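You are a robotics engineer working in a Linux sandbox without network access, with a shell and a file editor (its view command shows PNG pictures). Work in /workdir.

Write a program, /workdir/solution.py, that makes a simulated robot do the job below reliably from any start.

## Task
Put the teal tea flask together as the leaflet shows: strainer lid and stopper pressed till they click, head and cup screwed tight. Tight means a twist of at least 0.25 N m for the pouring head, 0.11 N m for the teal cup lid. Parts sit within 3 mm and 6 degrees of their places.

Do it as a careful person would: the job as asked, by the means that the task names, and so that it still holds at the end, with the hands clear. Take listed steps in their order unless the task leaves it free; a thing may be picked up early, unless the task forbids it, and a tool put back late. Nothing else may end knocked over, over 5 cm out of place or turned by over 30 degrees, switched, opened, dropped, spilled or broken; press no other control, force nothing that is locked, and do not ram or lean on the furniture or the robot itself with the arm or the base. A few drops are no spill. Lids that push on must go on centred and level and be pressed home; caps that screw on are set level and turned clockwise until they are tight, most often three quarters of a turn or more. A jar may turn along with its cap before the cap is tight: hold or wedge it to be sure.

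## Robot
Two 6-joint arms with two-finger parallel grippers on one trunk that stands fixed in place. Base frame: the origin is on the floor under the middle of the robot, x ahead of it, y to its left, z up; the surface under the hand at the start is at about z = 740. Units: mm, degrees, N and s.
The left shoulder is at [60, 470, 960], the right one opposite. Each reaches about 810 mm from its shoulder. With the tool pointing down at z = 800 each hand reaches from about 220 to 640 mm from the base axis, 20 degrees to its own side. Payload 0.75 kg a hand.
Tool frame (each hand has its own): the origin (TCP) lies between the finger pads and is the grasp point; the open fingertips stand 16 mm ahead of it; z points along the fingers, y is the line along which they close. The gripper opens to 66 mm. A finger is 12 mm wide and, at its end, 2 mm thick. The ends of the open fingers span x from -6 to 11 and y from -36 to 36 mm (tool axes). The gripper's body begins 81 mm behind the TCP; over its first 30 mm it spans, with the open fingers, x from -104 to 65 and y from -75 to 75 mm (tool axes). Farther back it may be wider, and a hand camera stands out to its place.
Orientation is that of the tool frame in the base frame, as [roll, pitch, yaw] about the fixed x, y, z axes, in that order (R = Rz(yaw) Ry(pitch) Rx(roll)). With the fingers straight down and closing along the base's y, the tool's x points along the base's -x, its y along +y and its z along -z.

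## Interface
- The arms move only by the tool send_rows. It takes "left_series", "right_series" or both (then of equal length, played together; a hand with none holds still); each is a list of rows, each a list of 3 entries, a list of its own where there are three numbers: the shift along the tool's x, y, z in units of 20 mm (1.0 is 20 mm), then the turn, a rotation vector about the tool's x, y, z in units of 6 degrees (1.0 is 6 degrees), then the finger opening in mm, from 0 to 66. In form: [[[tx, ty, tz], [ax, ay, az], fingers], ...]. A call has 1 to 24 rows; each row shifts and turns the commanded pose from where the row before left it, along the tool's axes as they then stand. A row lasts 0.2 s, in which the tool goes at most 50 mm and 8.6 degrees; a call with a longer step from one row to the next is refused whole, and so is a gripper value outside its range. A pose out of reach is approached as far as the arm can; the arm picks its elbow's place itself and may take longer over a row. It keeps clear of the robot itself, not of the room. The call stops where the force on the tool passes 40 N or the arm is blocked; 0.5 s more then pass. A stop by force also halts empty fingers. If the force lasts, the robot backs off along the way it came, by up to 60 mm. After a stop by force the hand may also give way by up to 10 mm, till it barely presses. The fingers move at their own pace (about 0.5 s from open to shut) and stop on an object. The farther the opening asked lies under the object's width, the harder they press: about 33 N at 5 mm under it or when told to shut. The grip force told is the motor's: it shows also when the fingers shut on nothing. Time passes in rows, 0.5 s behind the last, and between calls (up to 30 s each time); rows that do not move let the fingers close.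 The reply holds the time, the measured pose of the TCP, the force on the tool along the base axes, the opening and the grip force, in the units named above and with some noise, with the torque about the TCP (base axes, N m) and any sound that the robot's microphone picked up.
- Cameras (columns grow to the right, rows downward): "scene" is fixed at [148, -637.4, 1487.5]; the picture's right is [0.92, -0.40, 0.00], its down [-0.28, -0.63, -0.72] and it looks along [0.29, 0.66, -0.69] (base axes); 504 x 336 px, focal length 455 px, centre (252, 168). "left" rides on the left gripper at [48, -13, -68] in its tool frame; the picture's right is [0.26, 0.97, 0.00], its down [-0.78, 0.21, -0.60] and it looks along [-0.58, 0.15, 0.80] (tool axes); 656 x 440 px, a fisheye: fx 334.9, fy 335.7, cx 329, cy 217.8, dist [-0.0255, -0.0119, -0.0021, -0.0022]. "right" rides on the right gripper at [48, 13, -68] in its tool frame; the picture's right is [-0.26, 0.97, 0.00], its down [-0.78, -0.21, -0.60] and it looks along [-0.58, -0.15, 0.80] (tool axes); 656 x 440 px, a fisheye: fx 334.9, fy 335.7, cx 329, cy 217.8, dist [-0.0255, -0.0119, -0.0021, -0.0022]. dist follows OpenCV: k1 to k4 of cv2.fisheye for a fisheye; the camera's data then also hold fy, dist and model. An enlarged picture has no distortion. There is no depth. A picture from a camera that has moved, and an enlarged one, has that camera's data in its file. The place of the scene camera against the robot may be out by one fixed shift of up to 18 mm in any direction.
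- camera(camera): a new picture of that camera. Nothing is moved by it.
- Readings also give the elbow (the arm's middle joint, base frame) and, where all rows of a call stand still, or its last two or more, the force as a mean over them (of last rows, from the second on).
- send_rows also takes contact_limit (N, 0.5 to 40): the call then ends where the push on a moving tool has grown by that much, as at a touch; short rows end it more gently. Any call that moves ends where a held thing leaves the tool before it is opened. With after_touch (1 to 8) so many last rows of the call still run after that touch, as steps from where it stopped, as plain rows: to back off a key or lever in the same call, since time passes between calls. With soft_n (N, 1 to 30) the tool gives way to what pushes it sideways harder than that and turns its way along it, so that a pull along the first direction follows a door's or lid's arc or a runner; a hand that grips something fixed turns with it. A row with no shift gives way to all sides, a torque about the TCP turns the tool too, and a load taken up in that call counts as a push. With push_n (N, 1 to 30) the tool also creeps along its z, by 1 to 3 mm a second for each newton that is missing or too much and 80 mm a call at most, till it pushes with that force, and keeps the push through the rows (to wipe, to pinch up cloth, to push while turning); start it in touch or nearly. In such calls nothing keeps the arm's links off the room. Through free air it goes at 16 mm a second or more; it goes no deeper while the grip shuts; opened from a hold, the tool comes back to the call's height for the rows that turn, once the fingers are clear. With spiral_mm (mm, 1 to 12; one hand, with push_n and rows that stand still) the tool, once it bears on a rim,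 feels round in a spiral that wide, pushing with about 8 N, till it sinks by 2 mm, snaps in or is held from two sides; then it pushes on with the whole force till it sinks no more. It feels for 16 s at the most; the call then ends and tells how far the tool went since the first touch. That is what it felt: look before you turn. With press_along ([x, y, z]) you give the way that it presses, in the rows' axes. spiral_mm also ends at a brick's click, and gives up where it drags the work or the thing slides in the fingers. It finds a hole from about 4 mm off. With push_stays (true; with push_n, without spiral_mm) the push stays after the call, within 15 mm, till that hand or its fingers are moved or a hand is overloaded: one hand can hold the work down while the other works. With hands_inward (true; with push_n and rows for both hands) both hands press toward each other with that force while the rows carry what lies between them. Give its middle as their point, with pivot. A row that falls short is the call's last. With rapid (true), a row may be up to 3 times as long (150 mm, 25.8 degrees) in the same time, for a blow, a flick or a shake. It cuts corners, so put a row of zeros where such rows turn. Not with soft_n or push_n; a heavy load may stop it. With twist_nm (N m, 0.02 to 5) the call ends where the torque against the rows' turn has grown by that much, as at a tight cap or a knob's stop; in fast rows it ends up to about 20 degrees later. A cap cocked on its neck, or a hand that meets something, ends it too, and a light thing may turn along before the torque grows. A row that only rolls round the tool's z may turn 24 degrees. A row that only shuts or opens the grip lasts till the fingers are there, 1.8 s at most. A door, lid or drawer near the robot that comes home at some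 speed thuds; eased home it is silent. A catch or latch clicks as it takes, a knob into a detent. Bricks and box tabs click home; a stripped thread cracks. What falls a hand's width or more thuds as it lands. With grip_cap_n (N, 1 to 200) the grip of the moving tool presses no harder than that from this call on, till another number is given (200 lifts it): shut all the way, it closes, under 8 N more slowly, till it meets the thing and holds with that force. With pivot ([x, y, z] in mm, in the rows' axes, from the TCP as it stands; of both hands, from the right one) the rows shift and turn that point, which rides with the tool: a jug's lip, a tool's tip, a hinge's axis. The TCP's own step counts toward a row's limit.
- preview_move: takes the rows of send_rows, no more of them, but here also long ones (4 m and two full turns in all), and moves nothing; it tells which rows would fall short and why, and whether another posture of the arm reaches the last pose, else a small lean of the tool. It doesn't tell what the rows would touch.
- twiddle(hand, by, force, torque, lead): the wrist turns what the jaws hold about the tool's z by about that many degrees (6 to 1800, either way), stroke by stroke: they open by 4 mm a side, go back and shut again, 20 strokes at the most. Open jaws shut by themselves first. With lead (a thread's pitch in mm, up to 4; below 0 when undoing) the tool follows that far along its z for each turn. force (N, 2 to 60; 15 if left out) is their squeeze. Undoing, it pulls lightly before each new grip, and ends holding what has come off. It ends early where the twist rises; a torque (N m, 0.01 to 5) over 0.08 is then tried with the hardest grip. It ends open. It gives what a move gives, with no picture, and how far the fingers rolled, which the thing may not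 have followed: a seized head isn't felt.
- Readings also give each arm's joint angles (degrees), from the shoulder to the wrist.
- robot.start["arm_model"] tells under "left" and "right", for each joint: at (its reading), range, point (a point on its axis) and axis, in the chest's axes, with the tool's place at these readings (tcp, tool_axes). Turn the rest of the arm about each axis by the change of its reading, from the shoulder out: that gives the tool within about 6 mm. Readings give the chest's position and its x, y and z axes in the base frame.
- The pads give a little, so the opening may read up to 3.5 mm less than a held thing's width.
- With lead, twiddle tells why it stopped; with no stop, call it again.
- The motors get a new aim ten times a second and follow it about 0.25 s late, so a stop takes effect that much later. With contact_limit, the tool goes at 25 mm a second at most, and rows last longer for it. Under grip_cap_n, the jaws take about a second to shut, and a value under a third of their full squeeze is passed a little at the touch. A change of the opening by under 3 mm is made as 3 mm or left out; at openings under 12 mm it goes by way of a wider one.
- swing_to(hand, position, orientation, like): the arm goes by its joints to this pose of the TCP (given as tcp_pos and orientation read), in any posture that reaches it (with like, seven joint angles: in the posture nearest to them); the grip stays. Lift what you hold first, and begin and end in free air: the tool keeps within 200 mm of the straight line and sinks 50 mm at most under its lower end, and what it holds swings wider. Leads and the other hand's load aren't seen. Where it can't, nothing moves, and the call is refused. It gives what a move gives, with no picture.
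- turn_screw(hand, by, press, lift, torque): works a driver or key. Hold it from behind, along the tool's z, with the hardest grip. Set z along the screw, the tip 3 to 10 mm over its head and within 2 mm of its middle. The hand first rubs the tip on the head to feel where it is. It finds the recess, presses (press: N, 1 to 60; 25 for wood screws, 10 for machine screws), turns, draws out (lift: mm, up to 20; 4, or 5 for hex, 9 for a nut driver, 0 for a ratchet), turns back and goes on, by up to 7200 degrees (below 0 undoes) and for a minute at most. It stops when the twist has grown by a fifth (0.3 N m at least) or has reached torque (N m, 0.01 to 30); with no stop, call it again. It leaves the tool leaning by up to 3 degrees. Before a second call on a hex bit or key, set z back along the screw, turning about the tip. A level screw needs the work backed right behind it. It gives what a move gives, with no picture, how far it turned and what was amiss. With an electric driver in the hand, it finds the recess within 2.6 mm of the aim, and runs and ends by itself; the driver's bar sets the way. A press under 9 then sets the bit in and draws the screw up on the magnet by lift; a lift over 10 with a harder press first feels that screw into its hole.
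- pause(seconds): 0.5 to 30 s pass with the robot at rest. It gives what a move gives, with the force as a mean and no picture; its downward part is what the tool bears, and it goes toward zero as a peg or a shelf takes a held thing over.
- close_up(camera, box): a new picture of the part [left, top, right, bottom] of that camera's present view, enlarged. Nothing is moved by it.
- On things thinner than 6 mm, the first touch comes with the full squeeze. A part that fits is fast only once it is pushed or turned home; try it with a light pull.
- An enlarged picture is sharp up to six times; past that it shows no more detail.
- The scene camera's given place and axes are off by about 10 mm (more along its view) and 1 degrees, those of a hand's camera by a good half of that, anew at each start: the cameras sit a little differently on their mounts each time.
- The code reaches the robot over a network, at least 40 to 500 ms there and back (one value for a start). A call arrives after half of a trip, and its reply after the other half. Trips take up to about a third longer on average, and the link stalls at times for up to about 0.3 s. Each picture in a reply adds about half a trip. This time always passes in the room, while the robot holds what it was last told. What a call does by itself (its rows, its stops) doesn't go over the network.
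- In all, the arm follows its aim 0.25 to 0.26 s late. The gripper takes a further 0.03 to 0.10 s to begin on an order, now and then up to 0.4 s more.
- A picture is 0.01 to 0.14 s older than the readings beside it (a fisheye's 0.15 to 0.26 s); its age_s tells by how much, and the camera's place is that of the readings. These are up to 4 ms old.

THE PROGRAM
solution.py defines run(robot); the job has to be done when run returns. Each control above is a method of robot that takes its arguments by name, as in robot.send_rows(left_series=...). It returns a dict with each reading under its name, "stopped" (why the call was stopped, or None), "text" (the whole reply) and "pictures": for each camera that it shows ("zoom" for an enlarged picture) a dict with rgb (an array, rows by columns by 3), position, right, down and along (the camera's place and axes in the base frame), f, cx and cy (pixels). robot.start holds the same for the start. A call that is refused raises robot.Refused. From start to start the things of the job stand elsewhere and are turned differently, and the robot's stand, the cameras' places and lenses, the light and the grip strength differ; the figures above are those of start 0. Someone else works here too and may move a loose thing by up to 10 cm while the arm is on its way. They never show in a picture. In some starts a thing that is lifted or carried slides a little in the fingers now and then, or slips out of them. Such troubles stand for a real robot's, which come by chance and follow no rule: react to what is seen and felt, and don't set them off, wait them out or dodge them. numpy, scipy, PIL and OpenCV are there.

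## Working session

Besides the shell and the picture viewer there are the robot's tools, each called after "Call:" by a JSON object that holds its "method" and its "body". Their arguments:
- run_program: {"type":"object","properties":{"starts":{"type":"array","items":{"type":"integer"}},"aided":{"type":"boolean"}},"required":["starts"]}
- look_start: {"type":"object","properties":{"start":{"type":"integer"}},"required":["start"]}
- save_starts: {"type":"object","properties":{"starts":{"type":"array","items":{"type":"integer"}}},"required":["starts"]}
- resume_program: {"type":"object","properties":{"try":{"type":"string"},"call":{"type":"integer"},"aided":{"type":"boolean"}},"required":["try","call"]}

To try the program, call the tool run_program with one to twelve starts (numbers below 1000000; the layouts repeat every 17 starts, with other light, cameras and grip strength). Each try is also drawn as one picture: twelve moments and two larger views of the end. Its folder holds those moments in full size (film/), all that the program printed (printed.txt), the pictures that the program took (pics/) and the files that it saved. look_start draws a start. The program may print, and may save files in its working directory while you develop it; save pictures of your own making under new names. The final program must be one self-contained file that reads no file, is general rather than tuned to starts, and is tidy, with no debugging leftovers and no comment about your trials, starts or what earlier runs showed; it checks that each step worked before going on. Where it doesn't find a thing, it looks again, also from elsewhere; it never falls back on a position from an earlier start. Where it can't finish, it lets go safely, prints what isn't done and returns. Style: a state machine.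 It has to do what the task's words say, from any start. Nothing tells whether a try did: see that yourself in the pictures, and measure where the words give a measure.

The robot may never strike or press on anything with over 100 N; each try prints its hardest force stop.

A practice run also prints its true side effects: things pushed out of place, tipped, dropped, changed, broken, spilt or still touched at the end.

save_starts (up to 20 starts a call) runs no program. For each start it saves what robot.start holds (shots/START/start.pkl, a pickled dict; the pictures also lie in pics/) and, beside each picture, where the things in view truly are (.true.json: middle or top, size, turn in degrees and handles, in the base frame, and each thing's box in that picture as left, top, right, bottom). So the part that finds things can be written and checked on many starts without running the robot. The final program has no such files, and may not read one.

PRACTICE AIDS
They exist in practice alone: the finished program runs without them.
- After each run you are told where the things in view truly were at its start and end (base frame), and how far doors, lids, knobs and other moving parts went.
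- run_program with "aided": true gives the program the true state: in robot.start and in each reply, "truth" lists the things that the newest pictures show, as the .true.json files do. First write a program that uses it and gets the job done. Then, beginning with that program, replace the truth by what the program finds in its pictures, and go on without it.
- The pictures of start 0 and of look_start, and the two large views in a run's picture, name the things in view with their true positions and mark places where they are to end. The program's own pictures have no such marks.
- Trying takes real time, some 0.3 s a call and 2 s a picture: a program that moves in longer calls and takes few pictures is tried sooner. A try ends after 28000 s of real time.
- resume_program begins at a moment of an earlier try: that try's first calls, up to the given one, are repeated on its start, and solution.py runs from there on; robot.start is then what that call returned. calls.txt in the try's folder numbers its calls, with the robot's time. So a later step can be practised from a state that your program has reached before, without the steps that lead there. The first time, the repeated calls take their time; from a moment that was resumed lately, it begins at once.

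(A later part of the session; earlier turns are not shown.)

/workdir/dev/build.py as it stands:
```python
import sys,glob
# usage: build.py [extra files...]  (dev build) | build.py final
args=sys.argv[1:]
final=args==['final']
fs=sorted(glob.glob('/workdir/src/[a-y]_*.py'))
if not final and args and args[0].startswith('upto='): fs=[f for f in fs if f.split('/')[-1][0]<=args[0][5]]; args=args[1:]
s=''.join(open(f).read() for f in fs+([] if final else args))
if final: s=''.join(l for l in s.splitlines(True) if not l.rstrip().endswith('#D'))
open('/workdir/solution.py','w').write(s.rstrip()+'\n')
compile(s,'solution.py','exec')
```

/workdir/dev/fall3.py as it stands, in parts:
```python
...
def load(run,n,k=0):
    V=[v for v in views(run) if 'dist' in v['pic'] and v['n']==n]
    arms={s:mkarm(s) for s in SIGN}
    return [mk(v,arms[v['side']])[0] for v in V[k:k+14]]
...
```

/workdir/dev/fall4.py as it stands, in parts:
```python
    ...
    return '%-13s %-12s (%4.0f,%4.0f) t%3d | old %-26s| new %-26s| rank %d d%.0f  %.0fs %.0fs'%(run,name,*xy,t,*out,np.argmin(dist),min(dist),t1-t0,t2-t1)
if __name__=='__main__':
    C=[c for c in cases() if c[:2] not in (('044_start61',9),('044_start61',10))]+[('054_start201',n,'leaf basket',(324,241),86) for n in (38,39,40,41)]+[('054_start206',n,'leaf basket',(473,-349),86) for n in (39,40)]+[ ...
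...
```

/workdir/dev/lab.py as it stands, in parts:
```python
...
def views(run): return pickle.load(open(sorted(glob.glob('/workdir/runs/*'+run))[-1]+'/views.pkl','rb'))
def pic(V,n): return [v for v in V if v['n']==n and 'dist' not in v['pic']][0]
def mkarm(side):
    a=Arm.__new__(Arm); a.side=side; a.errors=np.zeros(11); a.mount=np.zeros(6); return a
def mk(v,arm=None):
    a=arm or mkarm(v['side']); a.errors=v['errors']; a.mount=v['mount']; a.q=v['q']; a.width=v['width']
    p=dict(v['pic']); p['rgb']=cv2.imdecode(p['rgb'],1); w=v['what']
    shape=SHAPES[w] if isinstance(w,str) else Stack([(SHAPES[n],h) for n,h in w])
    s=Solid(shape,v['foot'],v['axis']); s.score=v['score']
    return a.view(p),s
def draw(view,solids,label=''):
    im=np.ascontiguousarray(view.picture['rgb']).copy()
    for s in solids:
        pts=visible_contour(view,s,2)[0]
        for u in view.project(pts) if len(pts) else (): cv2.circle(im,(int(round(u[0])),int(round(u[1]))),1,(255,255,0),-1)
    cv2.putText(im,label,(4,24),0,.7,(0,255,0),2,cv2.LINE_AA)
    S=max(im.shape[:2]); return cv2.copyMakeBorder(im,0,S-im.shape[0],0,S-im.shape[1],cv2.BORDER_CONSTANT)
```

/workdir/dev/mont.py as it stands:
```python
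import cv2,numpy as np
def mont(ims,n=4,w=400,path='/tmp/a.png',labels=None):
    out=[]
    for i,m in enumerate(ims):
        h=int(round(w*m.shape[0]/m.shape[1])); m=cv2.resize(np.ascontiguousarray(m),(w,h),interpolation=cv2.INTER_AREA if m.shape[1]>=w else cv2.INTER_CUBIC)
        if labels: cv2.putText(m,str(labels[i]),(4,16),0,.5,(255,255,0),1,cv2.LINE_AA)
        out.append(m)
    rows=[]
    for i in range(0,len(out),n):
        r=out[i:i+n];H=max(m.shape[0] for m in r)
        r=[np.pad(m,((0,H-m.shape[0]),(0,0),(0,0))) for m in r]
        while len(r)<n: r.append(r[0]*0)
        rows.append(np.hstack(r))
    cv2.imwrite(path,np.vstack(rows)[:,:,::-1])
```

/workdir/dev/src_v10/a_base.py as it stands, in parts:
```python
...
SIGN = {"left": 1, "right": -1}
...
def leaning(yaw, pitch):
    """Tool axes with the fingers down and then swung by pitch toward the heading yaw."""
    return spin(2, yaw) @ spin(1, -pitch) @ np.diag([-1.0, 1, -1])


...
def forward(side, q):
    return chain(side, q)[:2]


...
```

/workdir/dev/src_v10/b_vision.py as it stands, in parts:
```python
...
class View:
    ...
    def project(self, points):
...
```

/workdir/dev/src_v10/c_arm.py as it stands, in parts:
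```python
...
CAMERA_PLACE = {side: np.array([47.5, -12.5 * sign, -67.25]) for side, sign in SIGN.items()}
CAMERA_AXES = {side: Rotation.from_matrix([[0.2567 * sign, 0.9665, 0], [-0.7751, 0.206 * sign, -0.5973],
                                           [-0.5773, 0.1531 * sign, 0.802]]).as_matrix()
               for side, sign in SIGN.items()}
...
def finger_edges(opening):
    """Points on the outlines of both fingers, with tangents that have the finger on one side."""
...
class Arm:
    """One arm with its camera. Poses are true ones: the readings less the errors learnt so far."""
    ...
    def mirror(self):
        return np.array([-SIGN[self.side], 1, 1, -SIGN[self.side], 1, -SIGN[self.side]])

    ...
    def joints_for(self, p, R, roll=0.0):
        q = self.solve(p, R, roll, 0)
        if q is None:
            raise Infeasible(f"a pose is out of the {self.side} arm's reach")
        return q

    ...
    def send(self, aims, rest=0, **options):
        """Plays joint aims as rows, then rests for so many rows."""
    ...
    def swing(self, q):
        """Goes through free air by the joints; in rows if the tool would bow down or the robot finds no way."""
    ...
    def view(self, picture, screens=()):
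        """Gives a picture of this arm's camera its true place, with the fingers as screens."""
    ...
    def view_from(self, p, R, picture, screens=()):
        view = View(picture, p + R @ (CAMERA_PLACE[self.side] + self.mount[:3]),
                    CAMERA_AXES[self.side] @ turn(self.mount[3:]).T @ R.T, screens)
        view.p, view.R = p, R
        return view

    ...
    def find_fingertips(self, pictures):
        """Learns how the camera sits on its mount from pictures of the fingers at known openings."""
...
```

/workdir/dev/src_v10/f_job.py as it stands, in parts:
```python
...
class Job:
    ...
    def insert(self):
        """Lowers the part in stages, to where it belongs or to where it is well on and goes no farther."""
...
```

```bash
cd /workdir && cp dev/final_v10.py solution.py; L=runs/067_start140/log.txt; sed -n '1,6p' $L | cut -c1-420; awk '/== \[.orange/{f=1} f' $L | grep -v "other " | cut -c1-190 | head -62
```

```text
   0 -- call 0 prepare
  12 -- call 10 survey
  53 survey {'strainer lid': (3, 358.0, 436.0), 'red stopper': (3, 553.0, -73.0), 'flask body': (4, 322.0, 65.0), 'orange seal': (4, 477.0, 226.0), 'cup lid': (3, 454.0, -282.0), 'grip sleeve': (4, 439.0, 126.0), 'carry ring': (2, 475.0, 311.0), 'pouring head': (3, 376.0, -48.0), 'leaf basket': (3, 559.0, 28.0)}
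  53 -- call 38 plan
  72 station [305.  80. 740.] -2.21 [] [array([ 0.73, -0.39, -0.4 , -3.18,  0.6 , -1.37,  0.7 ,  0.17,  0.74,  0.16,  0.52]), array([-1.94, -0.06,  0.51,  5.54,  0.37,  3.  , -0.03,  0.12,  0.04, -0.16,  0.05])]
  72 -- call 38 arrange
 203 == ['orange seal']
 203 -- call 100 take
 203    grip orange seal left score 30 yaw -30 pitch 0  [ 0.  0. -1.] 4.4
 210       [pic 14] 0.93
 210    note orange seal score 0.93 [ 0.78  0.17  0.34 -0.03 -0.01] [481.87 226.68 752.3 ] 0.1
 213       settle [-0.13  2.28 -0.37  0.08  0.16  0.11]
 214       settle [ 0.18  1.27  0.45 -0.    0.03  0.13]
 214    settled [ 0.18  1.27  0.45 -0.    0.03  0.13] force [ 0.15 -0.57  1.42] aim-q [ 0.39 -0.57  0.31  0.1   0.02  0.2 ]
 215       [pic 15] 0.95
 217       settle [ 0.    0.82 -0.06 -0.07  0.08  0.07]
 217    settled [ 0.    0.82 -0.06 -0.07  0.08  0.07] force [-0.7   0.48  2.24] aim-q [ 0.17 -0.49 -0.03 -0.13 -0.28  0.14]
 220    gripped 4.2 13.9 [ 3.73 24.81 18.2 ] [ 0. -0. -1.]
 224 -- call 111 align
 232       [pic 16] held 0.94
 232    held 0.94 [ 3.4 23.9 14.5] [-0.   -0.01 -1.  ] 4.2 moved [ 1.68 -2.58  0.43]
 234       [pic 17] 0.88
 234    note flask body score 0.88 [-0.   -0.04 -0.38 -0.72  0.15] [310.61  71.53 739.5 ] 0.37
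 238 -- call 118 hook
 242       [pic 18] held 0.93
 242    held 0.93 [ 3.46 23.84 14.37] [-0.   -0.01 -1.  ] 4.2 moved [ 1.39 -2.56 -2.58]
 244       [pic 19] check 0.72
 244    check 0.72 [-0.48 -0.23  0.17] 424
 246       settle [-0.53 -0.1  -2.66 -0.1  -0.03  0.28]
 248       settle [ 0.04 -0.71 -0.43 -0.17 -0.04  0.18]
 248    settled [ 0.04 -0.71 -0.43 -0.17 -0.04  0.18] force [ 1.68 -2.06  2.05] aim-q [-0.12 -0.4   0.29 -0.24 -0.71 -0.01]
 251       settle [-0.11 -0.39 -1.9   0.12  0.19  0.19]
 255       settle [-0.09 -0.71 -1.23  0.05  0.14  0.18]
 255    settled [-0.09 -0.71 -1.23  0.05  0.14  0.18] force [-0.43  0.5   3.46] aim-q [-0.05 -0.16  0.03 -0.3  -0.48  0.03]
 256       [pic 20] held 0.94
 256    held 0.94 [ 3.6  23.9  13.35] [-0.02 -0.05 -1.  ] 4.2 moved [ 1.65 -2.05 -2.23]
 256    swung 2.46
 260       settle [-0.53 -0.75 -0.93 -0.04  0.19  0.13]
 262       settle [-0.26 -0.27 -1.02  0.01  0.22  0.05]
 262    settled [-0.26 -0.27 -1.02  0.01  0.22  0.05] force [-0.56  3.1   1.87] aim-q [-0.14 -0.61 -0.2  -0.37 -0.19 -0.05]
 265       settle [-1.53  0.88 -2.9   0.47  0.22  0.04]
 268       settle [-0.79 -0.24 -2.65  0.54  0.39  0.07]
 271       settle [-0.11 -0.41 -2.42  0.63  0.46  0.01]
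 273       settle [ 0.37 -0.09 -2.42  0.72  0.54 -0.03]
 276       settle [ 0.1   0.36 -2.7   0.93  0.69 -0.06]
 279       settle [ 0.33  0.07 -2.67  1.07  0.69 -0.15]
 282       settle [ 0.53 -0.21 -2.31  1.05  0.65 -0.18]
 285       settle [ 0.42 -0.39 -2.29  1.09  0.68 -0.21]
 288       settle [-0.42 -0.75 -2.52  1.46  0.77 -0.31]
 291       settle [-0.38 -0.8  -2.49  1.6   0.88 -0.34]
 293       settle [-0.22 -0.99 -2.5   1.76  0.99 -0.37]
 296       settle [-0.09 -0.79 -2.67  2.05  1.19 -0.5 ]
 298       settle [ 0.22 -1.01 -2.69  2.05  1.18 -0.49]
 302       settle [ 0.3  -0.85 -2.68  2.08  1.24 -0.46]
 304    settled [ 0.14 -0.26 -2.78  2.32  1.4  -0.48] force [ 3.87 -3.6  15.71] aim-q [-0.48  0.14  0.82  0.11 -0.38 -0.31]
 304 TROUBLE the left hand doesn't get to its place
 304 -- call 143 recover
 320       [pic 21] held 0.93
 320    held 0.93 [ 3.49 23.92 13.16] [-0.03 -0.06 -1.  ] 4.2 moved [ 2.16 -1.86 -1.74]
 325    landing orange seal [320. 280. 740.] tool [-0.04  0.03 -1.  ] part [ 0.04 -0.1   0.99]
 339       [pic 22] held 0.91
 339    held 0.91 [ 3.45 23.98 13.49] [-0.03 -0.05 -1.  ] 4.2 moved [ 2.54 -1.14 -3.27]
 352       [pic 23] 0.94
 352    note orange seal score 0.94 [-0.02 -0.    0.13 -0.07  0.01] [323.2  279.15 740.18] 0.33
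 359 -- call 162 survey
 413 survey {'orange seal': (4, 320.0, 279.0), 'cup lid': (3, 455.0, -286.0), 'strainer lid': (3, 359.0, 436.0), 'red stopper': (3, 556.0, -76.0), 'flask body': (4, 305.0, 73.0), 'carry ring
 463 survey {'red stopper': (9, 556.0, -76.0), 'cup lid': (5, 455.0, -286.0), 'orange seal': (6, 320.0, 279.0), 'leaf basket': (5, 563.0, 27.0), 'pouring head': (7, 378.0, -51.0), 'flask bod
 463 -- call 212 arrange
```

```bash
cd /workdir && for d in runs/046_start* runs/062_start* runs/067_start140; do awk -v d=$d '/== \[.orange/{f=1} /== \[.carry/{f=0} f&&/gripped/&&!g{g=1; s=$0} f&&g==1&&/ held 0/&&!/pic/{g=2; t=$0} f&&/hooked.*tip/&&!h{h=$0} END{sub(/.*gripped/,"",s); sub(/.*held/,"",t); sub(/moved.*/,"",t); sub(/.*hooked/,"",h); sub(/\] \[.*\] tip/,"] tip",h); print substr(d,6), s, "|", t, "|", h}' $d/log.txt; done | sed 's/  */ /g' | cut -c1-190
python3 - <<'EOF'
import sys; sys.path.insert(0,'/workdir/dev')
from lab import *
import glob
for d in sorted(glob.glob('/workdir/runs/062_start*'))+['/workdir/runs/067_start140']:
    s=pickle.load(open(d+'/st0010.pkl','rb')) if os.path.exists(d+'/st0010.pkl') else None
    if s: print(d[-12:],[np.r_[a['mount'][:3],np.degrees(a['mount'][3:])] for a in s['arms']])
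EOF
```

```text
046_start63 4.1 14.0 [ 3.36 23.55 18.31] [ 0. -0. -1.] | 0.91 [ 3.01 23.87 17.11] [ 0. -0. -1.] 4.1 | [ -0.53 -0.52 121.16] tip 0.72
046_start64 4.3 14.3 [ 4.91 24.92 18.97] [-0. -0. -1.] | 0.84 [ 2.81 24.01 18.03] [-0. -0.01 -1. ] 4.3 | [ -0.95 -0.88 119.76] tip 0.29
046_start65 3.6 13.6 [ 4.4 -23.34 19.37] [-0.16 0. -0.99] | 0.90 [ 4.38 -24.13 19.27] [-0.17 0.01 -0.99] 3.6 | [ -1.23 0.95 120.05] tip 1.28
046_start66 3.9 12.6 [ 3.54 23.92 18.37] [ 0. -0.01 -1. ] | 0.90 [ 3.07 23.88 17.4 ] [ 0. -0.01 -1. ] 3.9 | [ -2.38 -0.85 121.32] tip -0.12
046_start67 4.2 13.5 [ 3.76 25.07 18.66] [ 0.01 -0. -1. ] | 0.90 [ 3.24 23.74 17.59] [ 0. 0. -1.] 4.2 | [ -1.62 -1.15 120.5 ] tip -0.41
046_start68 4.1 11.2 [ 3.23 23.96 17.44] [-0. -0. -1.] | 0.87 [ 3.15 24.12 18.91] [-0.01 0.01 -1. ] 4.1 | [ -1.26 -1.15 120.4 ] tip 1.66
046_start69 3.8 13.3 [ 3.05 24.14 17.71] [ 0. -0. -1.] | 0.90 [ 2.7 23.95 16.95] [ 0. -0. -1.] 3.8 | [ -0.89 -0.38 120.75] tip 0.78
046_start70 3.8 14.0 [ 2.13 24.34 17.7 ] [ 0.01 -0. -1. ] | 0.93 [ 3.1 23.95 17.72] [ 0. -0.01 -1. ] 3.8 | [ -1.14 -0.74 120. ] tip 0.06
046_start71 4.2 14.4 [ 4.36 23.62 18.58] [-0.01 0. -1. ] | 0.93 [ 3.35 23.89 17.23] [-0. -0.01 -1. ] 4.2 | [ -1.07 -0.9 120.54] tip 0.28
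046_start72 4.0 13.5 [ 3.6 24.26 17.66] [ 0. -0. -1.] | 0.92 [ 2.72 23.91 16.71] [ 0.01 -0.01 -1. ] 4.0 | [ -1.01 -0.87 120.99] tip 0.12
046_start73 4.0 13.6 [ 3.78 24.19 17.49] [ 0. -0. -1.] | 0.87 [ 3.11 23.94 17.43] [ 0. -0.01 -1. ] 4.0 | [ -2.4 -0.64 120.55] tip 1.56
046_start74 3.8 12.3 [ 3.67 24.08 17.3 ] [ 0. -0.01 -1. ] | 0.90 [ 3.02 23.87 17.17] [ 0.01 -0.01 -1. ] 4.0 | [ -1.58 -1.24 120.89] tip 0.67
062_start224 4.2 12.0 [ 2.33 24.97 17.5 ] [ 0. 0. -1.] | | 
062_start225 4.1 13.9 [ 4.08 23.76 18.37] [-0.01 -0.01 -1. ] | 0.91 [ 3.14 24.22 18.71] [-0. -0.02 -1. ] 4.1 | [ -1.8 -1.38 119.92] tip -0.2
062_start226 4.0 13.0 [ 2.98 23.71 17.79] [ 0. 0. -1.] | 0.86 [ 3.18 23.78 16.31] [-0. -0.01 -1. ] 4.0 | [ -1.56 -0.74 121.41] tip 0.87
062_start227 3.8 12.2 [ 3.6 23.65 17.68] [ 0. -0. -1.] | 0.92 [ 3.28 23.66 17.8 ] [-0.01 0.01 -1. ] 3.8 | [ -1.05 -0.73 120.42] tip 0.4
062_start228 4.1 12.9 [ 2.64 24.09 18.13] [ 0.01 -0. -1. ] | 0.91 [ 3.52 23.91 16.78] [-0. -0.01 -1. ] 4.1 | [ -1.52 -0.43 120.93] tip 0.17
062_start229 4.4 13.7 [ 3.11 23.82 18.54] [ 0. -0.01 -1. ] | 0.86 [ 3.1 24.09 15.93] [ 0.01 -0.04 -1. ] 4.4 | [ -2.28 0.1 122.11] tip 0.23
062_start230 4.2 14.2 [ 2.41 24.01 17.99] [ 0. -0. -1.] | 0.91 [ 3.03 23.9 17.52] [-0. -0.01 -1. ] 4.2 | [ -1.8 -0.07 120.87] tip 1.14
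062_start232 4.0 14.2 [ 4.01 24.01 18.74] [-0. -0.01 -1. ] | 0.90 [ 3.53 23.91 17.26] [-0. -0.01 -1. ] 4.3 | [ -1.6 -1.41 120.39] tip 1.08
062_start233 4.3 13.9 [ 3.71 23.63 18.4 ] [ 0. -0. -1.] | 0.91 [ 3.16 23.88 17.34] [-0. -0.01 -1. ] 4.3 | [ -1.69 -0.73 120.64] tip 0.38
062_start234 4.0 13.1 [ 3.12 24.8 17.72] [ 0.01 -0.01 -1. ] | 0.93 [ 7.9 24.05 18.86] [-0.53 -0. -0.85] 3.0 | [ -1.07 -0.61 120.92] tip 1.68
067_start140 4.2 13.9 [ 3.73 24.81 18.2 ] [ 0. -0. -1.] | 0.94 [ 3.4 23.9 14.5] [-0. -0.01 -1. ] 4.2 | 
062_start224 [array([-2.32,  2.16, -6.62,  0.29, -0.53, -0.31]), array([-1.21, -7.54, -0.85, -0.43, -0.06,  0.11])]
062_start225 [array([-6.28, -4.52,  4.58,  0.22, -0.16,  0.24]), array([-2.8 , -5.22,  1.89,  0.7 , -0.29,  0.  ])]
062_start226 [array([ 7.7 ,  2.05, -8.99, -0.19, -0.27, -0.41]), array([  5.52,   0.67, -14.41,   0.24,  -0.13,  -0.17])]
062_start227 [array([  4.35,   4.68, -10.04,  -0.24,  -0.22,  -0.38]), array([ 4.98,  5.63, -4.74, -0.3 , -0.44,  0.08])]
062_start228 [array([ 3.48,  1.25, -0.81, -0.1 , -0.36, -0.11]), array([ 0.46,  1.98, -9.77,  0.36,  0.09,  0.65])]
062_start229 [array([ 7.58, -5.19, -0.87, -0.41, -0.31, -0.12]), array([-0.42,  6.84, -3.11,  0.09, -0.17,  0.01])]
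062_start230 [array([ 4.97,  3.49,  6.21, -0.07, -0.21, -0.32]), array([ 2.41, -6.78,  6.58,  0.16, -0.07,  0.5 ])]
062_start232 [array([ 1.19, -1.16,  1.99, -0.15,  0.12, -0.59]), array([-2.57,  0.78,  3.22,  0.22, -0.09, -0.1 ])]
062_start233 [array([ 3.55,  2.07, -6.98,  0.64, -0.3 ,  0.09]), array([-0.33, -3.42, -2.12,  0.18, -0.27,  0.27])]
062_start234 [array([ 7.94, -0.25, -8.84, -0.38, -0.23, -0.23]), array([ 2.11,  2.16, -6.37,  0.23, -0.24,  0.23])]
067_start140 [array([  5.92,  -6.31, -12.86,  -0.15,  -0.04,   0.13]), array([ 8.4 ,  6.08, -1.45, -0.66,  0.04,  0.38])]
```

```bash
cd /workdir && python3 - <<'EOF'
import sys; sys.path.insert(0,'/workdir/dev')
from lab import *
ims=[]
def fingers(view,width,im):
    pts,_=finger_edges(width); pts=pts@view.R.T+view.p
    for u in view.project(pts): cv2.circle(im,(int(round(u[0])),int(round(u[1]))),1,(255,0,255),-1)
for run,ns in (('067_start140',(15,16,20)),('062_start230',None)):
    V=views(run)
    if ns is None: ns=[v['n'] for v in V if v['what']=='orange seal' and 'dist' not in v['pic']][1:5]; ns=[ns[0],ns[1],ns[3]]
    for n in ns:
        v=pic(V,n); view,s=mk(v); im=draw(view,[s],'%s %d'%(run[-3:],n)); fingers(view,v['width'],im); ims.append(im)
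mont(ims,3,600)
EOF
sed -n '/call 212/,$p' runs/067_start140/log.txt | grep -v "other " | grep -v " settle " | cut -c1-170 | head -60
```

```text
 463 -- call 212 arrange
 463 -- call 212 take
 463    grip orange seal left score 30 yaw -40 pitch 0  [ 0.  0. -1.] 4.4
 479       [pic 24] 0.94
 479    note orange seal score 0.94 [-0.02  0.    0.11 -0.06 -0.02] [321.73 279.3  740.13] 0.3
 482    settled [-0.66  0.75 -0.06 -0.03  0.25 -0.07] force [ 1.04 -0.8   2.45] aim-q [ 0.23 -0.21  0.11 -0.4  -0.13  0.66]
 484       [pic 25] 0.95
 495    settled [-0.16  0.41 -1.08  0.4   0.7  -0.17] force [-0.55 -2.48 18.43] aim-q [ 0.4   0.29  0.32 -0.55 -0.42  0.79]
 497    gripped 4.0 14.6 [ 3.65 24.32 19.24] [-0.01 -0.   -1.  ]
 500 -- call 229 align
 509       [pic 26] held 0.92
 509    held 0.92 [ 3.5  23.91 16.31] [-0.01 -0.   -1.  ] 4.0 moved [ 1.88 -2.68 -0.23]
 511       [pic 27] 0.95
 511    note flask body score 0.95 [ 0.   -0.07 -0.55 -0.77 -0.14] [307.16  71.   739.33] 0.37
 514 -- call 236 hook
 518       [pic 28] held 0.91
 518    held 0.91 [ 3.58 23.84 16.16] [-0.01 -0.   -1.  ] 4.0 moved [ 1.02 -2.29 -3.09]
 520       [pic 29] check 0.79
 520    check 0.79 [-0.71 -0.12  0.06] 434
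 524    settled [-0.23 -0.61  0.29  0.01 -0.16  0.16] force [ 1.31 -1.73  1.97] aim-q [-0.26 -0.46  0.26  0.09 -0.14 -0.31]
 529    settled [-0.65  0.12 -0.45  0.08  0.28 -0.19] force [ 1.55 -1.28  4.31] aim-q [-0.1  -0.27  0.2  -0.32 -0.13  0.3 ]
 530       [pic 30] held 0.95
 530    held 0.95 [ 3.79 23.91 13.71] [-0.05 -0.09 -0.99] 4.0 moved [ 1.97 -1.91 -0.75]
 530    swung 5.72
 533    settled [-0.35 -0.65 -0.19 -0.07  0.04 -0.22] force [-1.59  2.79 -0.55] aim-q [-0.17 -1.   -0.42 -0.14  0.14  0.3 ]
 573    settled [ 0.58 -0.79 -2.73  2.55  1.48 -0.82] force [ 4.08 -3.88 17.57] aim-q [-0.41  0.5   0.82  0.02 -0.4  -0.02]
 573 TROUBLE the left hand doesn't get to its place
 573 -- call 260 recover
 585       [pic 31] held 0.94
 585    held 0.94 [ 3.7  23.7  13.93] [-0.05 -0.06 -1.  ] 4.0 moved [ 1.85 -1.8  -0.77]
 590    landing orange seal [320. 280. 740.] tool [ 0.  0. -1.] part [-0.   -0.08  1.  ]
 607       [pic 32] held 0.92
 607    held 0.92 [ 3.57 24.   14.73] [-0.05 -0.07 -1.  ] 4.0 moved [ 2.74 -1.31 -3.75]
 620       [pic 33] 0.95
 621    note orange seal score 0.95 [-0.01  0.    0.04 -0.05 -0.01] [322.82 278.93 740.04] 0.24
 629 -- call 279 survey
 698 survey {'orange seal': (4, 321.0, 278.0), 'cup lid': (3, 455.0, -285.0), 'carry ring': (3, 478.0, 318.0), 'pouring head': (4, 377.0, -51.0), 'red stopper': (2, 556.0
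 698 -- call 307 arrange
 698 -- call 307 take
 698    grip orange seal left score 30 yaw -40 pitch 0  [ 0.  0. -1.] 4.4
 726       [pic 34] 0.93
 726    note orange seal score 0.93 [-0.   -0.    0.04 -0.06 -0.03] [322.36 279.22 740.04] 0.3
 731    settled [ 0.05  0.54  0.91 -0.01 -0.04 -0.03] force [ 0.59 -0.19  1.52] aim-q [-0.   -0.39  0.28 -0.13  0.11  0.27]
 733       [pic 35] 0.95
 740    settled [ 0.54 -0.57 -0.85 -0.03  0.25 -0.1 ] force [-4.76  4.3  20.83] aim-q [ 0.14  0.12 -0.11 -0.58 -1.13  0.52]
 744 TROUBLE the fingers didn't close on the orange seal
```

View /tmp/a.png

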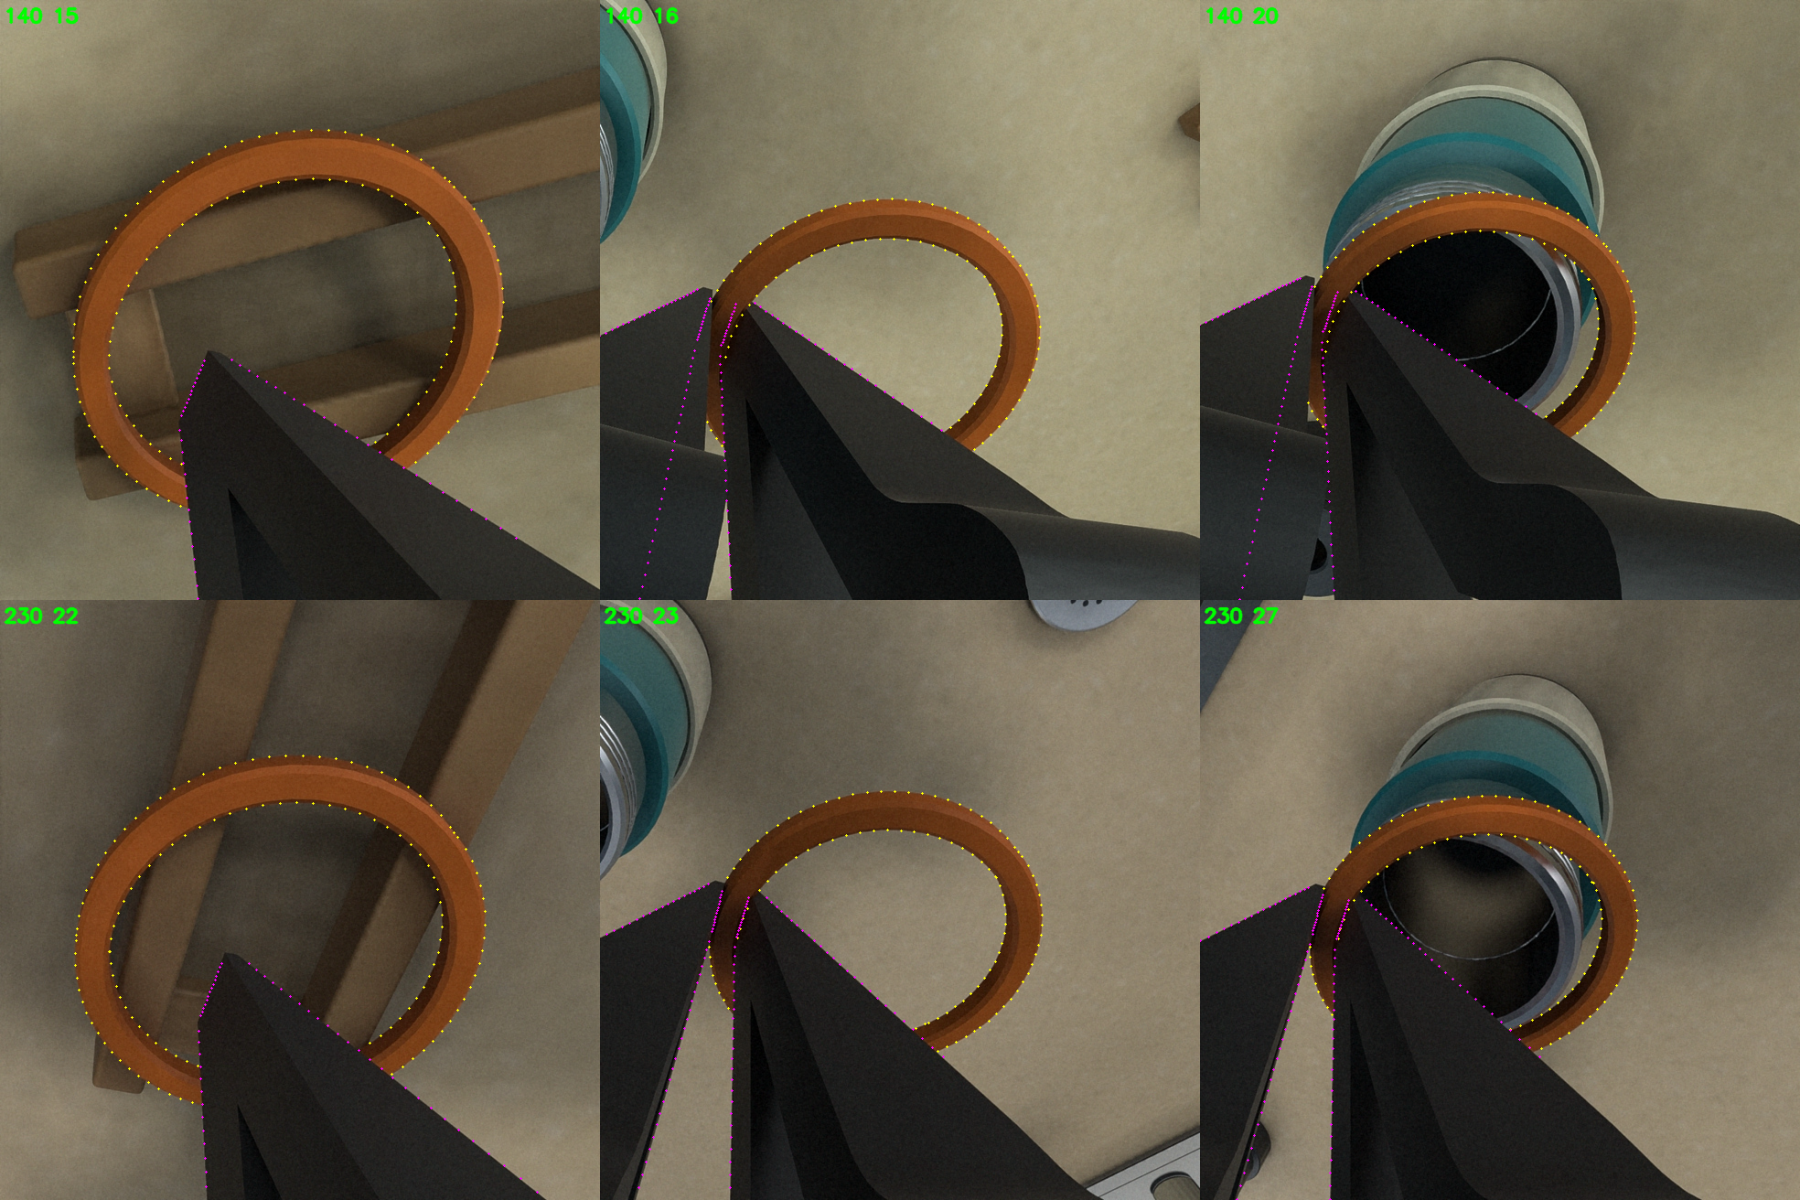

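```bash
cd /workdir && cat runs/066_start140/pics/003_zoom.json | head -c 700; echo; cat > dev/fing2.py <<'EOF'
"""fingertip calibration on the saved pictures of a run"""
import sys,json; sys.path.insert(0,'/workdir/dev')
from lab import *
def load(d):
    fs=sorted(glob.glob(d+'/pics/*_zoom.json'))[:4]; out={}
    for k,f in enumerate(fs):
        j=json.load(open(f)); j['rgb']=cv2.imread(f[:-4]+'png')[:,:,::-1]
        out.setdefault(('left','right')[k//2],[]).append((j,(30.,66.)[k%2]))
    return out
def overlay(a,pic,op,label=''):
    v=a.view_from(np.zeros(3),np.eye(3),pic); im=np.ascontiguousarray(pic['rgb']).copy()
    im=(255*(im/255.)**.55).astype(np.uint8)
    for u in v.project(finger_edges(op)[0]): cv2.circle(im,(int(round(u[0])),int(round(u[1]))),1,(255,0,255),-1)
    cv2.putText(im,label,(4,24),0,.7,(0,255,0),2); return im
if __name__=='__main__':
    ims=[]
    for side,pics in load(sys.argv[1]).items():
        for sub in (pics[:1],pics[1:],pics):
            a=mkarm(side); sc=a.find_fingertips(sub); print(side,[o for _,o in sub],'%.2f'%sc,a.mount[:3],np.degrees(a.mount[3:]))
        ims+=[overlay(a,p,o,side) for p,o in pics]
    cv2.imwrite('/tmp/a.png',np.vstack([np.hstack(ims[:2]),np.hstack(ims[2:])])[:,:,::-1])
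EOF
python3 dev/fing2.py runs/066_start140
```

```text
{"position": [244.4, 417.8, 1094.9], "right": [-0.2539, 0.9672, -0.0045], "down": [0.7698, 0.2049, 0.6045], "along": [0.5856, 0.15, -0.7966], "f": 547.7, "cx": 325.5, "cy": 344.6, "age_s": 0.222}
left [30.0] 0.90 [ 4.8  -4.76 -8.93] [-0.25 -0.14  0.69]
left [66.0] 0.98 [  5.93  -6.33 -12.84] [-0.15 -0.06  0.13]
left [30.0, 66.0] 0.99 [  5.92  -6.31 -12.86] [-0.15 -0.04  0.13]
right [30.0] 0.84 [7.41 5.11 2.  ] [-0.24 -0.19 -0.04]
right [66.0] 1.00 [ 8.36  6.27 -1.37] [-0.58  0.02  0.44]
right [30.0, 66.0] 1.00 [ 8.4   6.08 -1.45] [-0.66  0.04  0.38]
```

View /tmp/a.png

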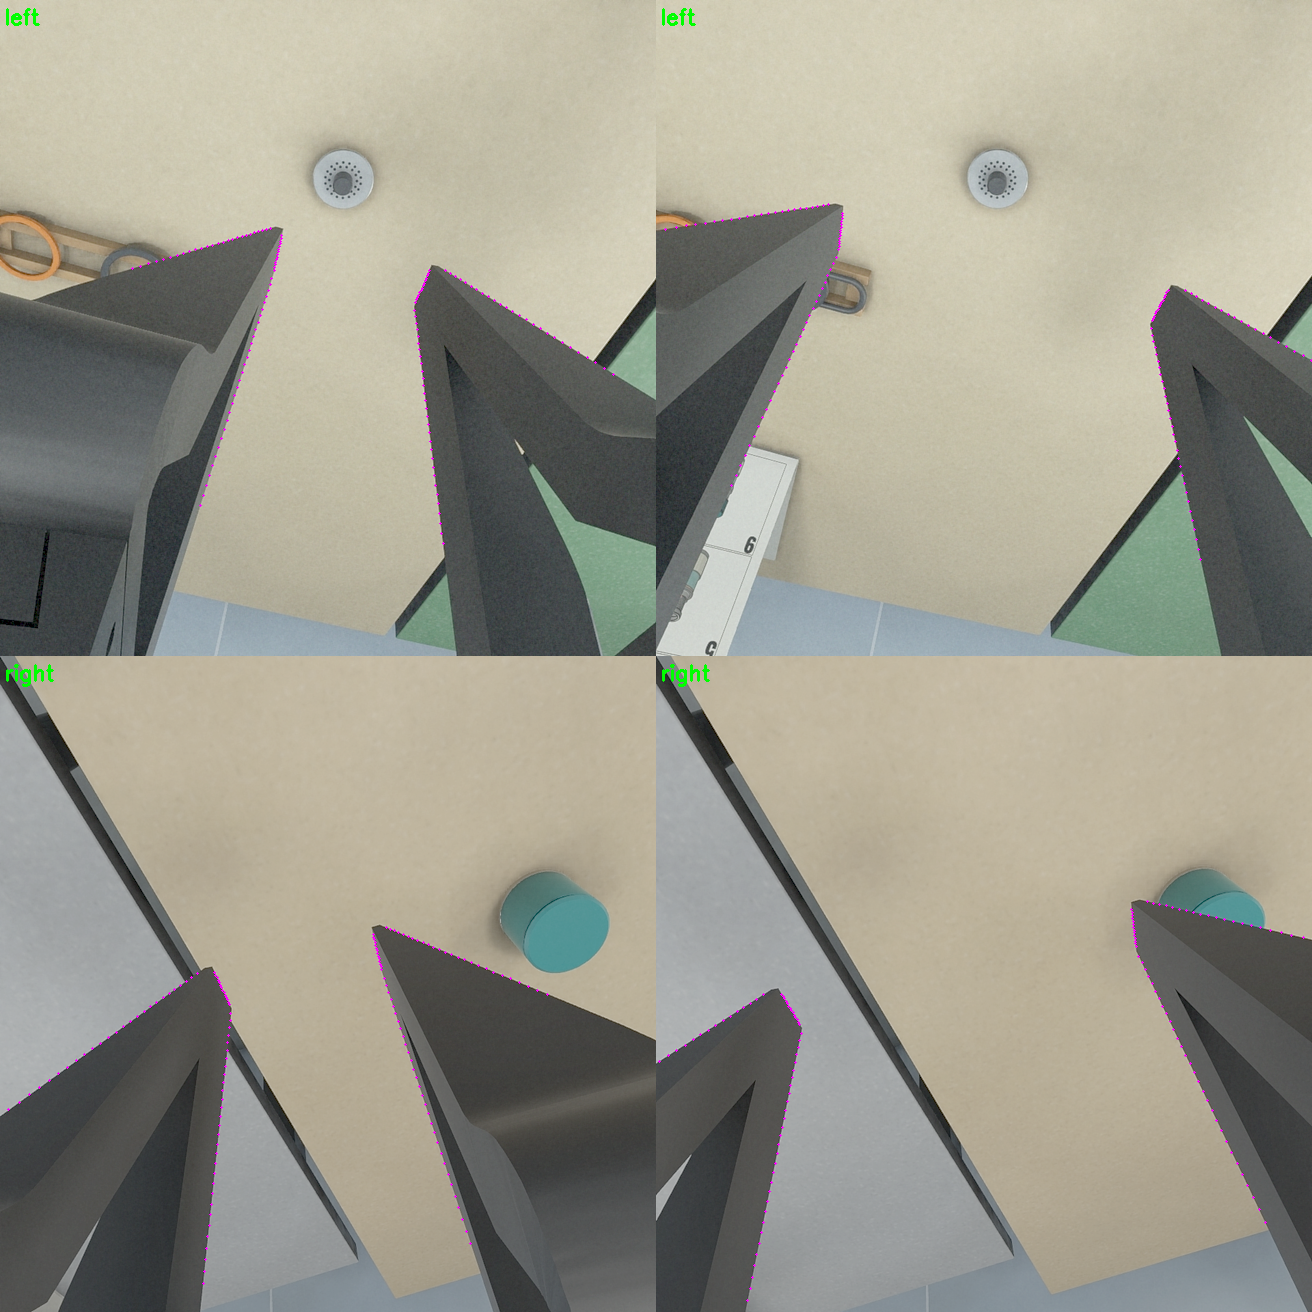

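```bash
cd /workdir && cat > /tmp/cp.py <<'EOF'
import sys; sys.path.insert(0,'/workdir/dev')
from lab import *
rows=[]
for f in sorted(glob.glob('/workdir/runs/*/st0000.pkl')):
    try: s=pickle.load(open(f,'rb'))
    except Exception as e: continue
    out=[]
    for a in s['arms']:
        p,R=forward(a['side'],a['q']); L=a['lens']
        gR=Rotation.from_matrix(np.array([L['right'],L['down'],L['along']]).T@CAMERA_AXES[a['side']]).as_matrix()
        out+=[*(gR.T@(L['position']-p)-CAMERA_PLACE[a['side']]), np.degrees(Rotation.from_matrix(R.T@gR).magnitude())]
    rows.append((f.split('/')[-2],np.array(out)))
A=np.array([r[1] for r in rows]); print(len(A),'mean',A.mean(0),'sd',A.std(0))
for n,o in rows:
    if np.abs(o[[0,1,2,4,5,6]]).max()>0.9 or n.endswith('140'): print(n,o)
EOF
python3 /tmp/cp.py; grep " held 0" runs/067_start140/log.txt | grep -v pic | cut -c1-120 | head -12
```

```text
105 mean [ 0.04 -0.01  0.06  0.1   0.07  0.07 -0.07  0.09] sd [0.6  0.57 0.33 0.04 0.3  0.31 0.16 0.03]
025_start1 [ 0.44 -1.02  0.05  0.14  0.32  0.2   0.04  0.11]
026_start24 [-0.06 -0.94  0.01  0.05 -0.03  0.34  0.17  0.07]
028_start37 [ 0.99 -0.01  0.21  0.07 -0.28  0.33 -0.11  0.11]
028_start38 [ 1.18 -0.01  0.52  0.13 -0.34  0.43  0.16  0.14]
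028_start48 [ 0.08 -1.04  0.34  0.1   0.47  0.49  0.05  0.1 ]
036_start51 [ 0.7  -0.91  0.05  0.09  0.06  0.36 -0.06  0.09]
036_start52 [ 0.91 -0.21  0.1   0.09 -0.2   0.08 -0.23  0.08]
036_start53 [-0.27 -0.95  0.36  0.11  0.59  0.16  0.18  0.13]
036_start57 [-0.12  0.91 -0.03  0.13 -0.18 -0.46 -0.03  0.09]
046_start63 [ 1.03  0.29  0.21  0.09 -0.62  0.27  0.06  0.06]
046_start68 [-0.1   0.91 -0.01  0.11  0.15 -0.16 -0.2   0.11]
046_start71 [-1.07 -0.14  0.38  0.09  0.59  0.33  0.24  0.1 ]
054_start201 [ 0.28 -0.98  0.43  0.11  0.44  0.97  0.02  0.07]
062_start230 [ 0.53  0.9  -0.15  0.09 -0.29 -0.43  0.25  0.09]
067_start140 [-2.73 -0.01  2.95  0.1   0.41  0.25  0.06  0.11]
 108    held 0.97 [  6.52  -0.93 120.41] [-0.01  0.01 -1.  ] 41.5 moved [-0.31 -0.66  0.95]
 118    held 0.96 [  6.51  -0.94 120.42] [-0.01  0.01 -1.  ] 41.5 moved [ 2.16 -2.26 -3.26]
 159    held 0.96 [ 5.05  0.22 49.01] [-0. -0. -1.] 57.4 moved [ 0.76 -0.2   0.65]
 167    held 0.96 [ 5.07  0.19 49.01] [-0. -0. -1.] 57.4 moved [ 1.96 -2.13 -2.92]
 180    held 0.95 [ 8.83 -0.05 48.56] [-0.1  0.  -1. ] 57.4 moved [-0.37  0.93 -2.54]
 232    held 0.94 [ 3.4 23.9 14.5] [-0.   -0.01 -1.  ] 4.2 moved [ 1.68 -2.58  0.43]
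 242    held 0.93 [ 3.46 23.84 14.37] [-0.   -0.01 -1.  ] 4.2 moved [ 1.39 -2.56 -2.58]
 256    held 0.94 [ 3.6  23.9  13.35] [-0.02 -0.05 -1.  ] 4.2 moved [ 1.65 -2.05 -2.23]
 320    held 0.93 [ 3.49 23.92 13.16] [-0.03 -0.06 -1.  ] 4.2 moved [ 2.16 -1.86 -1.74]
 339    held 0.91 [ 3.45 23.98 13.49] [-0.03 -0.05 -1.  ] 4.2 moved [ 2.54 -1.14 -3.27]
 509    held 0.92 [ 3.5  23.91 16.31] [-0.01 -0.   -1.  ] 4.0 moved [ 1.88 -2.68 -0.23]
 518    held 0.91 [ 3.58 23.84 16.16] [-0.01 -0.   -1.  ] 4.0 moved [ 1.02 -2.29 -3.09]
```

```bash
cd /workdir; cat > /tmp/cp2.py <<'EOF'
import sys; sys.path.insert(0,'/workdir/dev')
from lab import *
for d in sorted(glob.glob('/workdir/runs/046_start6*'))+sorted(glob.glob('/workdir/runs/062_start22[5-9]'))+['/workdir/runs/067_start140']:
    V=pickle.load(open(d+'/views.pkl','rb')); line=d[-12:]
    for side in SIGN:
        S=[]
        for v in V:
            if v['side']!=side: continue
            p,R=forward(side,v['q']); L=v['pic']; ax=np.array([L['right'],L['down'],L['along']])
            S.append(np.r_[(L['position']-p)@R-CAMERA_PLACE[side], Rotation.from_matrix((ax@R).T@CAMERA_AXES[side]).as_rotvec(degrees=True)])
        S=np.array(S); line+=' | n%d first4 %s all %s sd %.2f %.2f max %.1f'%(len(S),S[:4,:3].mean(0),S.mean(0),S[:,:3].std(0).max(),S[:,3:].std(0).max(),np.abs(S[:,:3]-S[:,:3].mean(0)).max()) if side=='left' or d.endswith('140') else ''
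    print(line)
EOF
python3 /tmp/cp2.py | sed 's/  */ /g'
```

```text
/046_start63 | n61 first4 [ 0.2 -0.29 0.2 ] all [ 0.8 -0.69 0.22 -0.04 -0.01 0.03] sd 0.39 0.04 max 1.6
/046_start64 | n50 first4 [0.11 0.21 0.19] all [ 0.3 0.63 0.12 -0.04 0. -0.07] sd 0.41 0.04 max 1.0
/046_start65 | n23 first4 [-0.11 -0.44 0.12] all [ 0.1 -0.75 0.14 -0.03 -0.01 -0.06] sd 0.55 0.05 max 1.1
/046_start66 | n63 first4 [ 0.1 0.25 -0.07] all [ 0.36 0.52 0.07 -0.04 -0.05 -0.05] sd 0.26 0.04 max 0.9
/046_start67 | n40 first4 [0.3 0.04 0.01] all [ 0.66 0.19 -0.06 -0.08 -0.01 -0.03] sd 0.31 0.05 max 1.1
/046_start68 | n45 first4 [ 0.22 0.12 -0.02] all [ 0.5 0.58 0.06 0.01 -0. -0.09] sd 0.33 0.03 max 1.2
/046_start69 | n63 first4 [-0.04 0.15 -0.16] all [ 0.1 0.39 -0.1 -0.05 0. 0.04] sd 0.27 0.04 max 0.9
062_start225 | n72 first4 [ 0.01 -0.35 -0.04] all [ 0.07 -0.68 0. -0.01 -0. -0.04] sd 0.36 0.04 max 1.2
062_start226 | n53 first4 [-0.09 -0.03 -0.13] all [-0.25 -0.04 -0.06 -0.01 -0. -0.02] sd 0.34 0.04 max 0.9
062_start227 | n84 first4 [-0.24 0.15 0.04] all [-0.25 0.26 0.05 0.01 -0.04 -0.06] sd 0.39 0.04 max 1.2
062_start228 | n44 first4 [ 0.07 -0.43 -0.01] all [-0.03 -0.51 -0.04 0.02 -0.03 -0.05] sd 0.36 0.04 max 1.0
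062_start229 | n69 first4 [0.03 0.06 0.05] all [ 0.28 0.31 -0.08 0.04 0.02 0.03] sd 0.50 0.05 max 1.3
067_start140 | n47 first4 [-2.42 0.58 2.99] all [-2.56 0.54 3.07 -0. -0.08 0.07] sd 0.30 0.05 max 0.9 | n15 first4 [ 0.03 0.14 -0.3 ] all [ 0.08 0.23 -0.2 0.03 0. 0.07] sd 0.34 0.08 max 0.8
```

```bash
cd /workdir && cat > dev/expV.py <<'EOF'


def run(robot):
    r = robot.close_up(camera="left", box=[160, 90, 500, 330]); print([k for k in r], repr(r["text"][:200]))
    r = robot.camera(camera="left"); print([k for k in r])
    import types
    reply = robot.pause(seconds=0.5)
    arm = Arm(types.SimpleNamespace(start={**reply, "pictures": r["pictures"]}), "left"); arm.robot = robot
    for x, y, z, yaw in ((290, 430, 1030, 0), (300, 250, 1000, -40), (300, 80, 960, -58), (300, 80, 960, 30), (480, 230, 900, -30), (550, 450, 900, 0), (550, 450, 900, 90)):
        arm.swing(arm.joints_for(np.array([x, y, z], float), leaning(yaw, 0))); arm.send([], 10); S = []
        for k in range(3):
            arm.send([], 2); rep = arm.reply; L = robot.close_up(camera="left", box=[300, 200, 360, 240])["pictures"]["zoom"]
            gR = Rotation.from_matrix(np.array([L["right"], L["down"], L["along"]]).T @ CAMERA_AXES["left"]).as_matrix()
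            q = np.delete(rep["left_joint angles"], 2) * arm.mirror(); tcp = np.array(rep["left_tcp_pos"]); pp = L["position"] - gR @ CAMERA_PLACE["left"]
            oR = Rotation.from_euler("xyz", rep["left_orientation"], degrees=True).as_matrix()
            S.append(np.r_[pp - tcp, forward("left", q)[0] - tcp, Rotation.from_matrix(gR @ forward("left", q)[1].T).as_rotvec(degrees=True), Rotation.from_matrix(gR @ oR.T).as_rotvec(degrees=True)])
        print((x, y, z, yaw), np.mean(S, 0), "sd", np.std(S, 0).reshape(4, 3).max(1), rep["chest position"])
EOF
python3 dev/build.py dev/devlog.py dev/expV.py
```

```text
(no output)
```

Call:
{"method": "resume_program", "body": {"try": "046_start63", "call": 10}}

```text
start 63: the program ran to its end; ended at 94 s after 59 calls; force stops 0; side effects: none; picture: runs/068_start63/film.png
truly, at the start (base frame, mm): teal flask body middle [353.0, 187.0, 802.0], turned 28.0 degrees; grip sleeve middle [617.0, 411.0, 765.0], turned 173.0 degrees; orange seal middle [506.0, 253.0, 754.0], turned -55.0 degrees; carry ring middle [449.0, 335.0, 755.0], turned 125.0 degrees; leaf basket middle [452.0, 173.0, 770.0], turned 179.0 degrees; strainer lid middle [345.0, 408.0, 750.0], turned -65.0 degrees; pouring head middle [474.0, 70.0, 764.0], turned 152.0 degrees; red stopper middle [551.0, 79.0, 749.0], turned -177.0 degrees; teal cup lid middle [503.0, -55.0, 765.0], turned 151.0 degrees; ring rest middle [474.0, 299.0, 746.0], turned -55.0 degrees; leaflet middle [757.0, 107.0, 873.0], turned -100.0 degrees
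truly, at the end (base frame, mm): teal flask body middle [353.0, 187.0, 802.0], turned 28.0 degrees; grip sleeve middle [617.0, 411.0, 765.0], turned 173.0 degrees; orange seal middle [506.0, 253.0, 754.0], turned -55.0 degrees; carry ring middle [449.0, 335.0, 755.0], turned 125.0 degrees; leaf basket middle [452.0, 173.0, 770.0], turned 179.0 degrees; strainer lid middle [345.0, 408.0, 750.0], turned -65.0 degrees; pouring head middle [474.0, 70.0, 764.0], turned 152.0 degrees; red stopper middle [551.0, 79.0, 749.0], turned -177.0 degrees; teal cup lid middle [503.0, -55.0, 765.0], turned 151.0 degrees; ring rest middle [474.0, 299.0, 746.0], turned -55.0 degrees; leaflet middle [757.0, 107.0, 873.0], turned -100.0 degrees
['stopped', 'text', '1.64 times; it has an f, cx and cy of its own', 'pictures'] '1.64 times; it has an f, cx and cy of its own'
['stopped', 'text', 'taken', 'pictures']
(290, 430, 1030, 0) [-0.96  0.15 -0.05  0.33  0.07 -0.14  0.04 -0.08 -0.07  0.02  0.01 -0.06] sd [0.15 0.22 0.06 0.05] [-0.1, 0.0, 960.0]
(300, 250, 1000, -40) [-1.29 -0.12 -0.18  0.28 -0.5   0.05  0.08 -0.04 -0.03  0.06 -0.02 -0.06] sd [0.12 0.23 0.02 0.04] [-0.1, 0.0, 960.0]
(300, 80, 960, -58) [-1.04  0.06 -0.28  0.39 -0.28 -0.25  0.04 -0.01 -0.03  0.07  0.   -0.08] sd [0.16 0.36 0.04 0.04] [-0.1, 0.0, 960.0]
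(300, 80, 960, 30) [-0.87  0.14 -0.11  0.04 -0.   -0.66 -0.01 -0.11 -0.02 -0.01  0.01 -0.04] sd [0.06 0.13 0.03 0.02] [-0.1, 0.0, 960.0]
(480, 230, 900, -30) [-0.96  0.16 -0.23  0.3  -0.14 -0.58  0.03 -0.04  0.03  0.04 -0.02 -0.03] sd [0.16 0.3  0.04 0.02] [-0.1, 0.0, 960.0]
(550, 450, 900, 0) [-0.95 -0.12 -0.09  0.27 -0.54 -0.31  0.08 -0.06 -0.03  0.08 -0.06 -0.03] sd [0.04 0.13 0.01 0.01] [-0.1, 0.0, 960.0]
(550, 450, 900, 90) [-0.95  0.09 -0.12  0.19 -0.15 -0.77  0.04 -0.12  0.01 -0.06 -0.05 -0.05] sd [0.05 0.37 0.05 0.  ] [-0.1, 0.0, 960.0]
```

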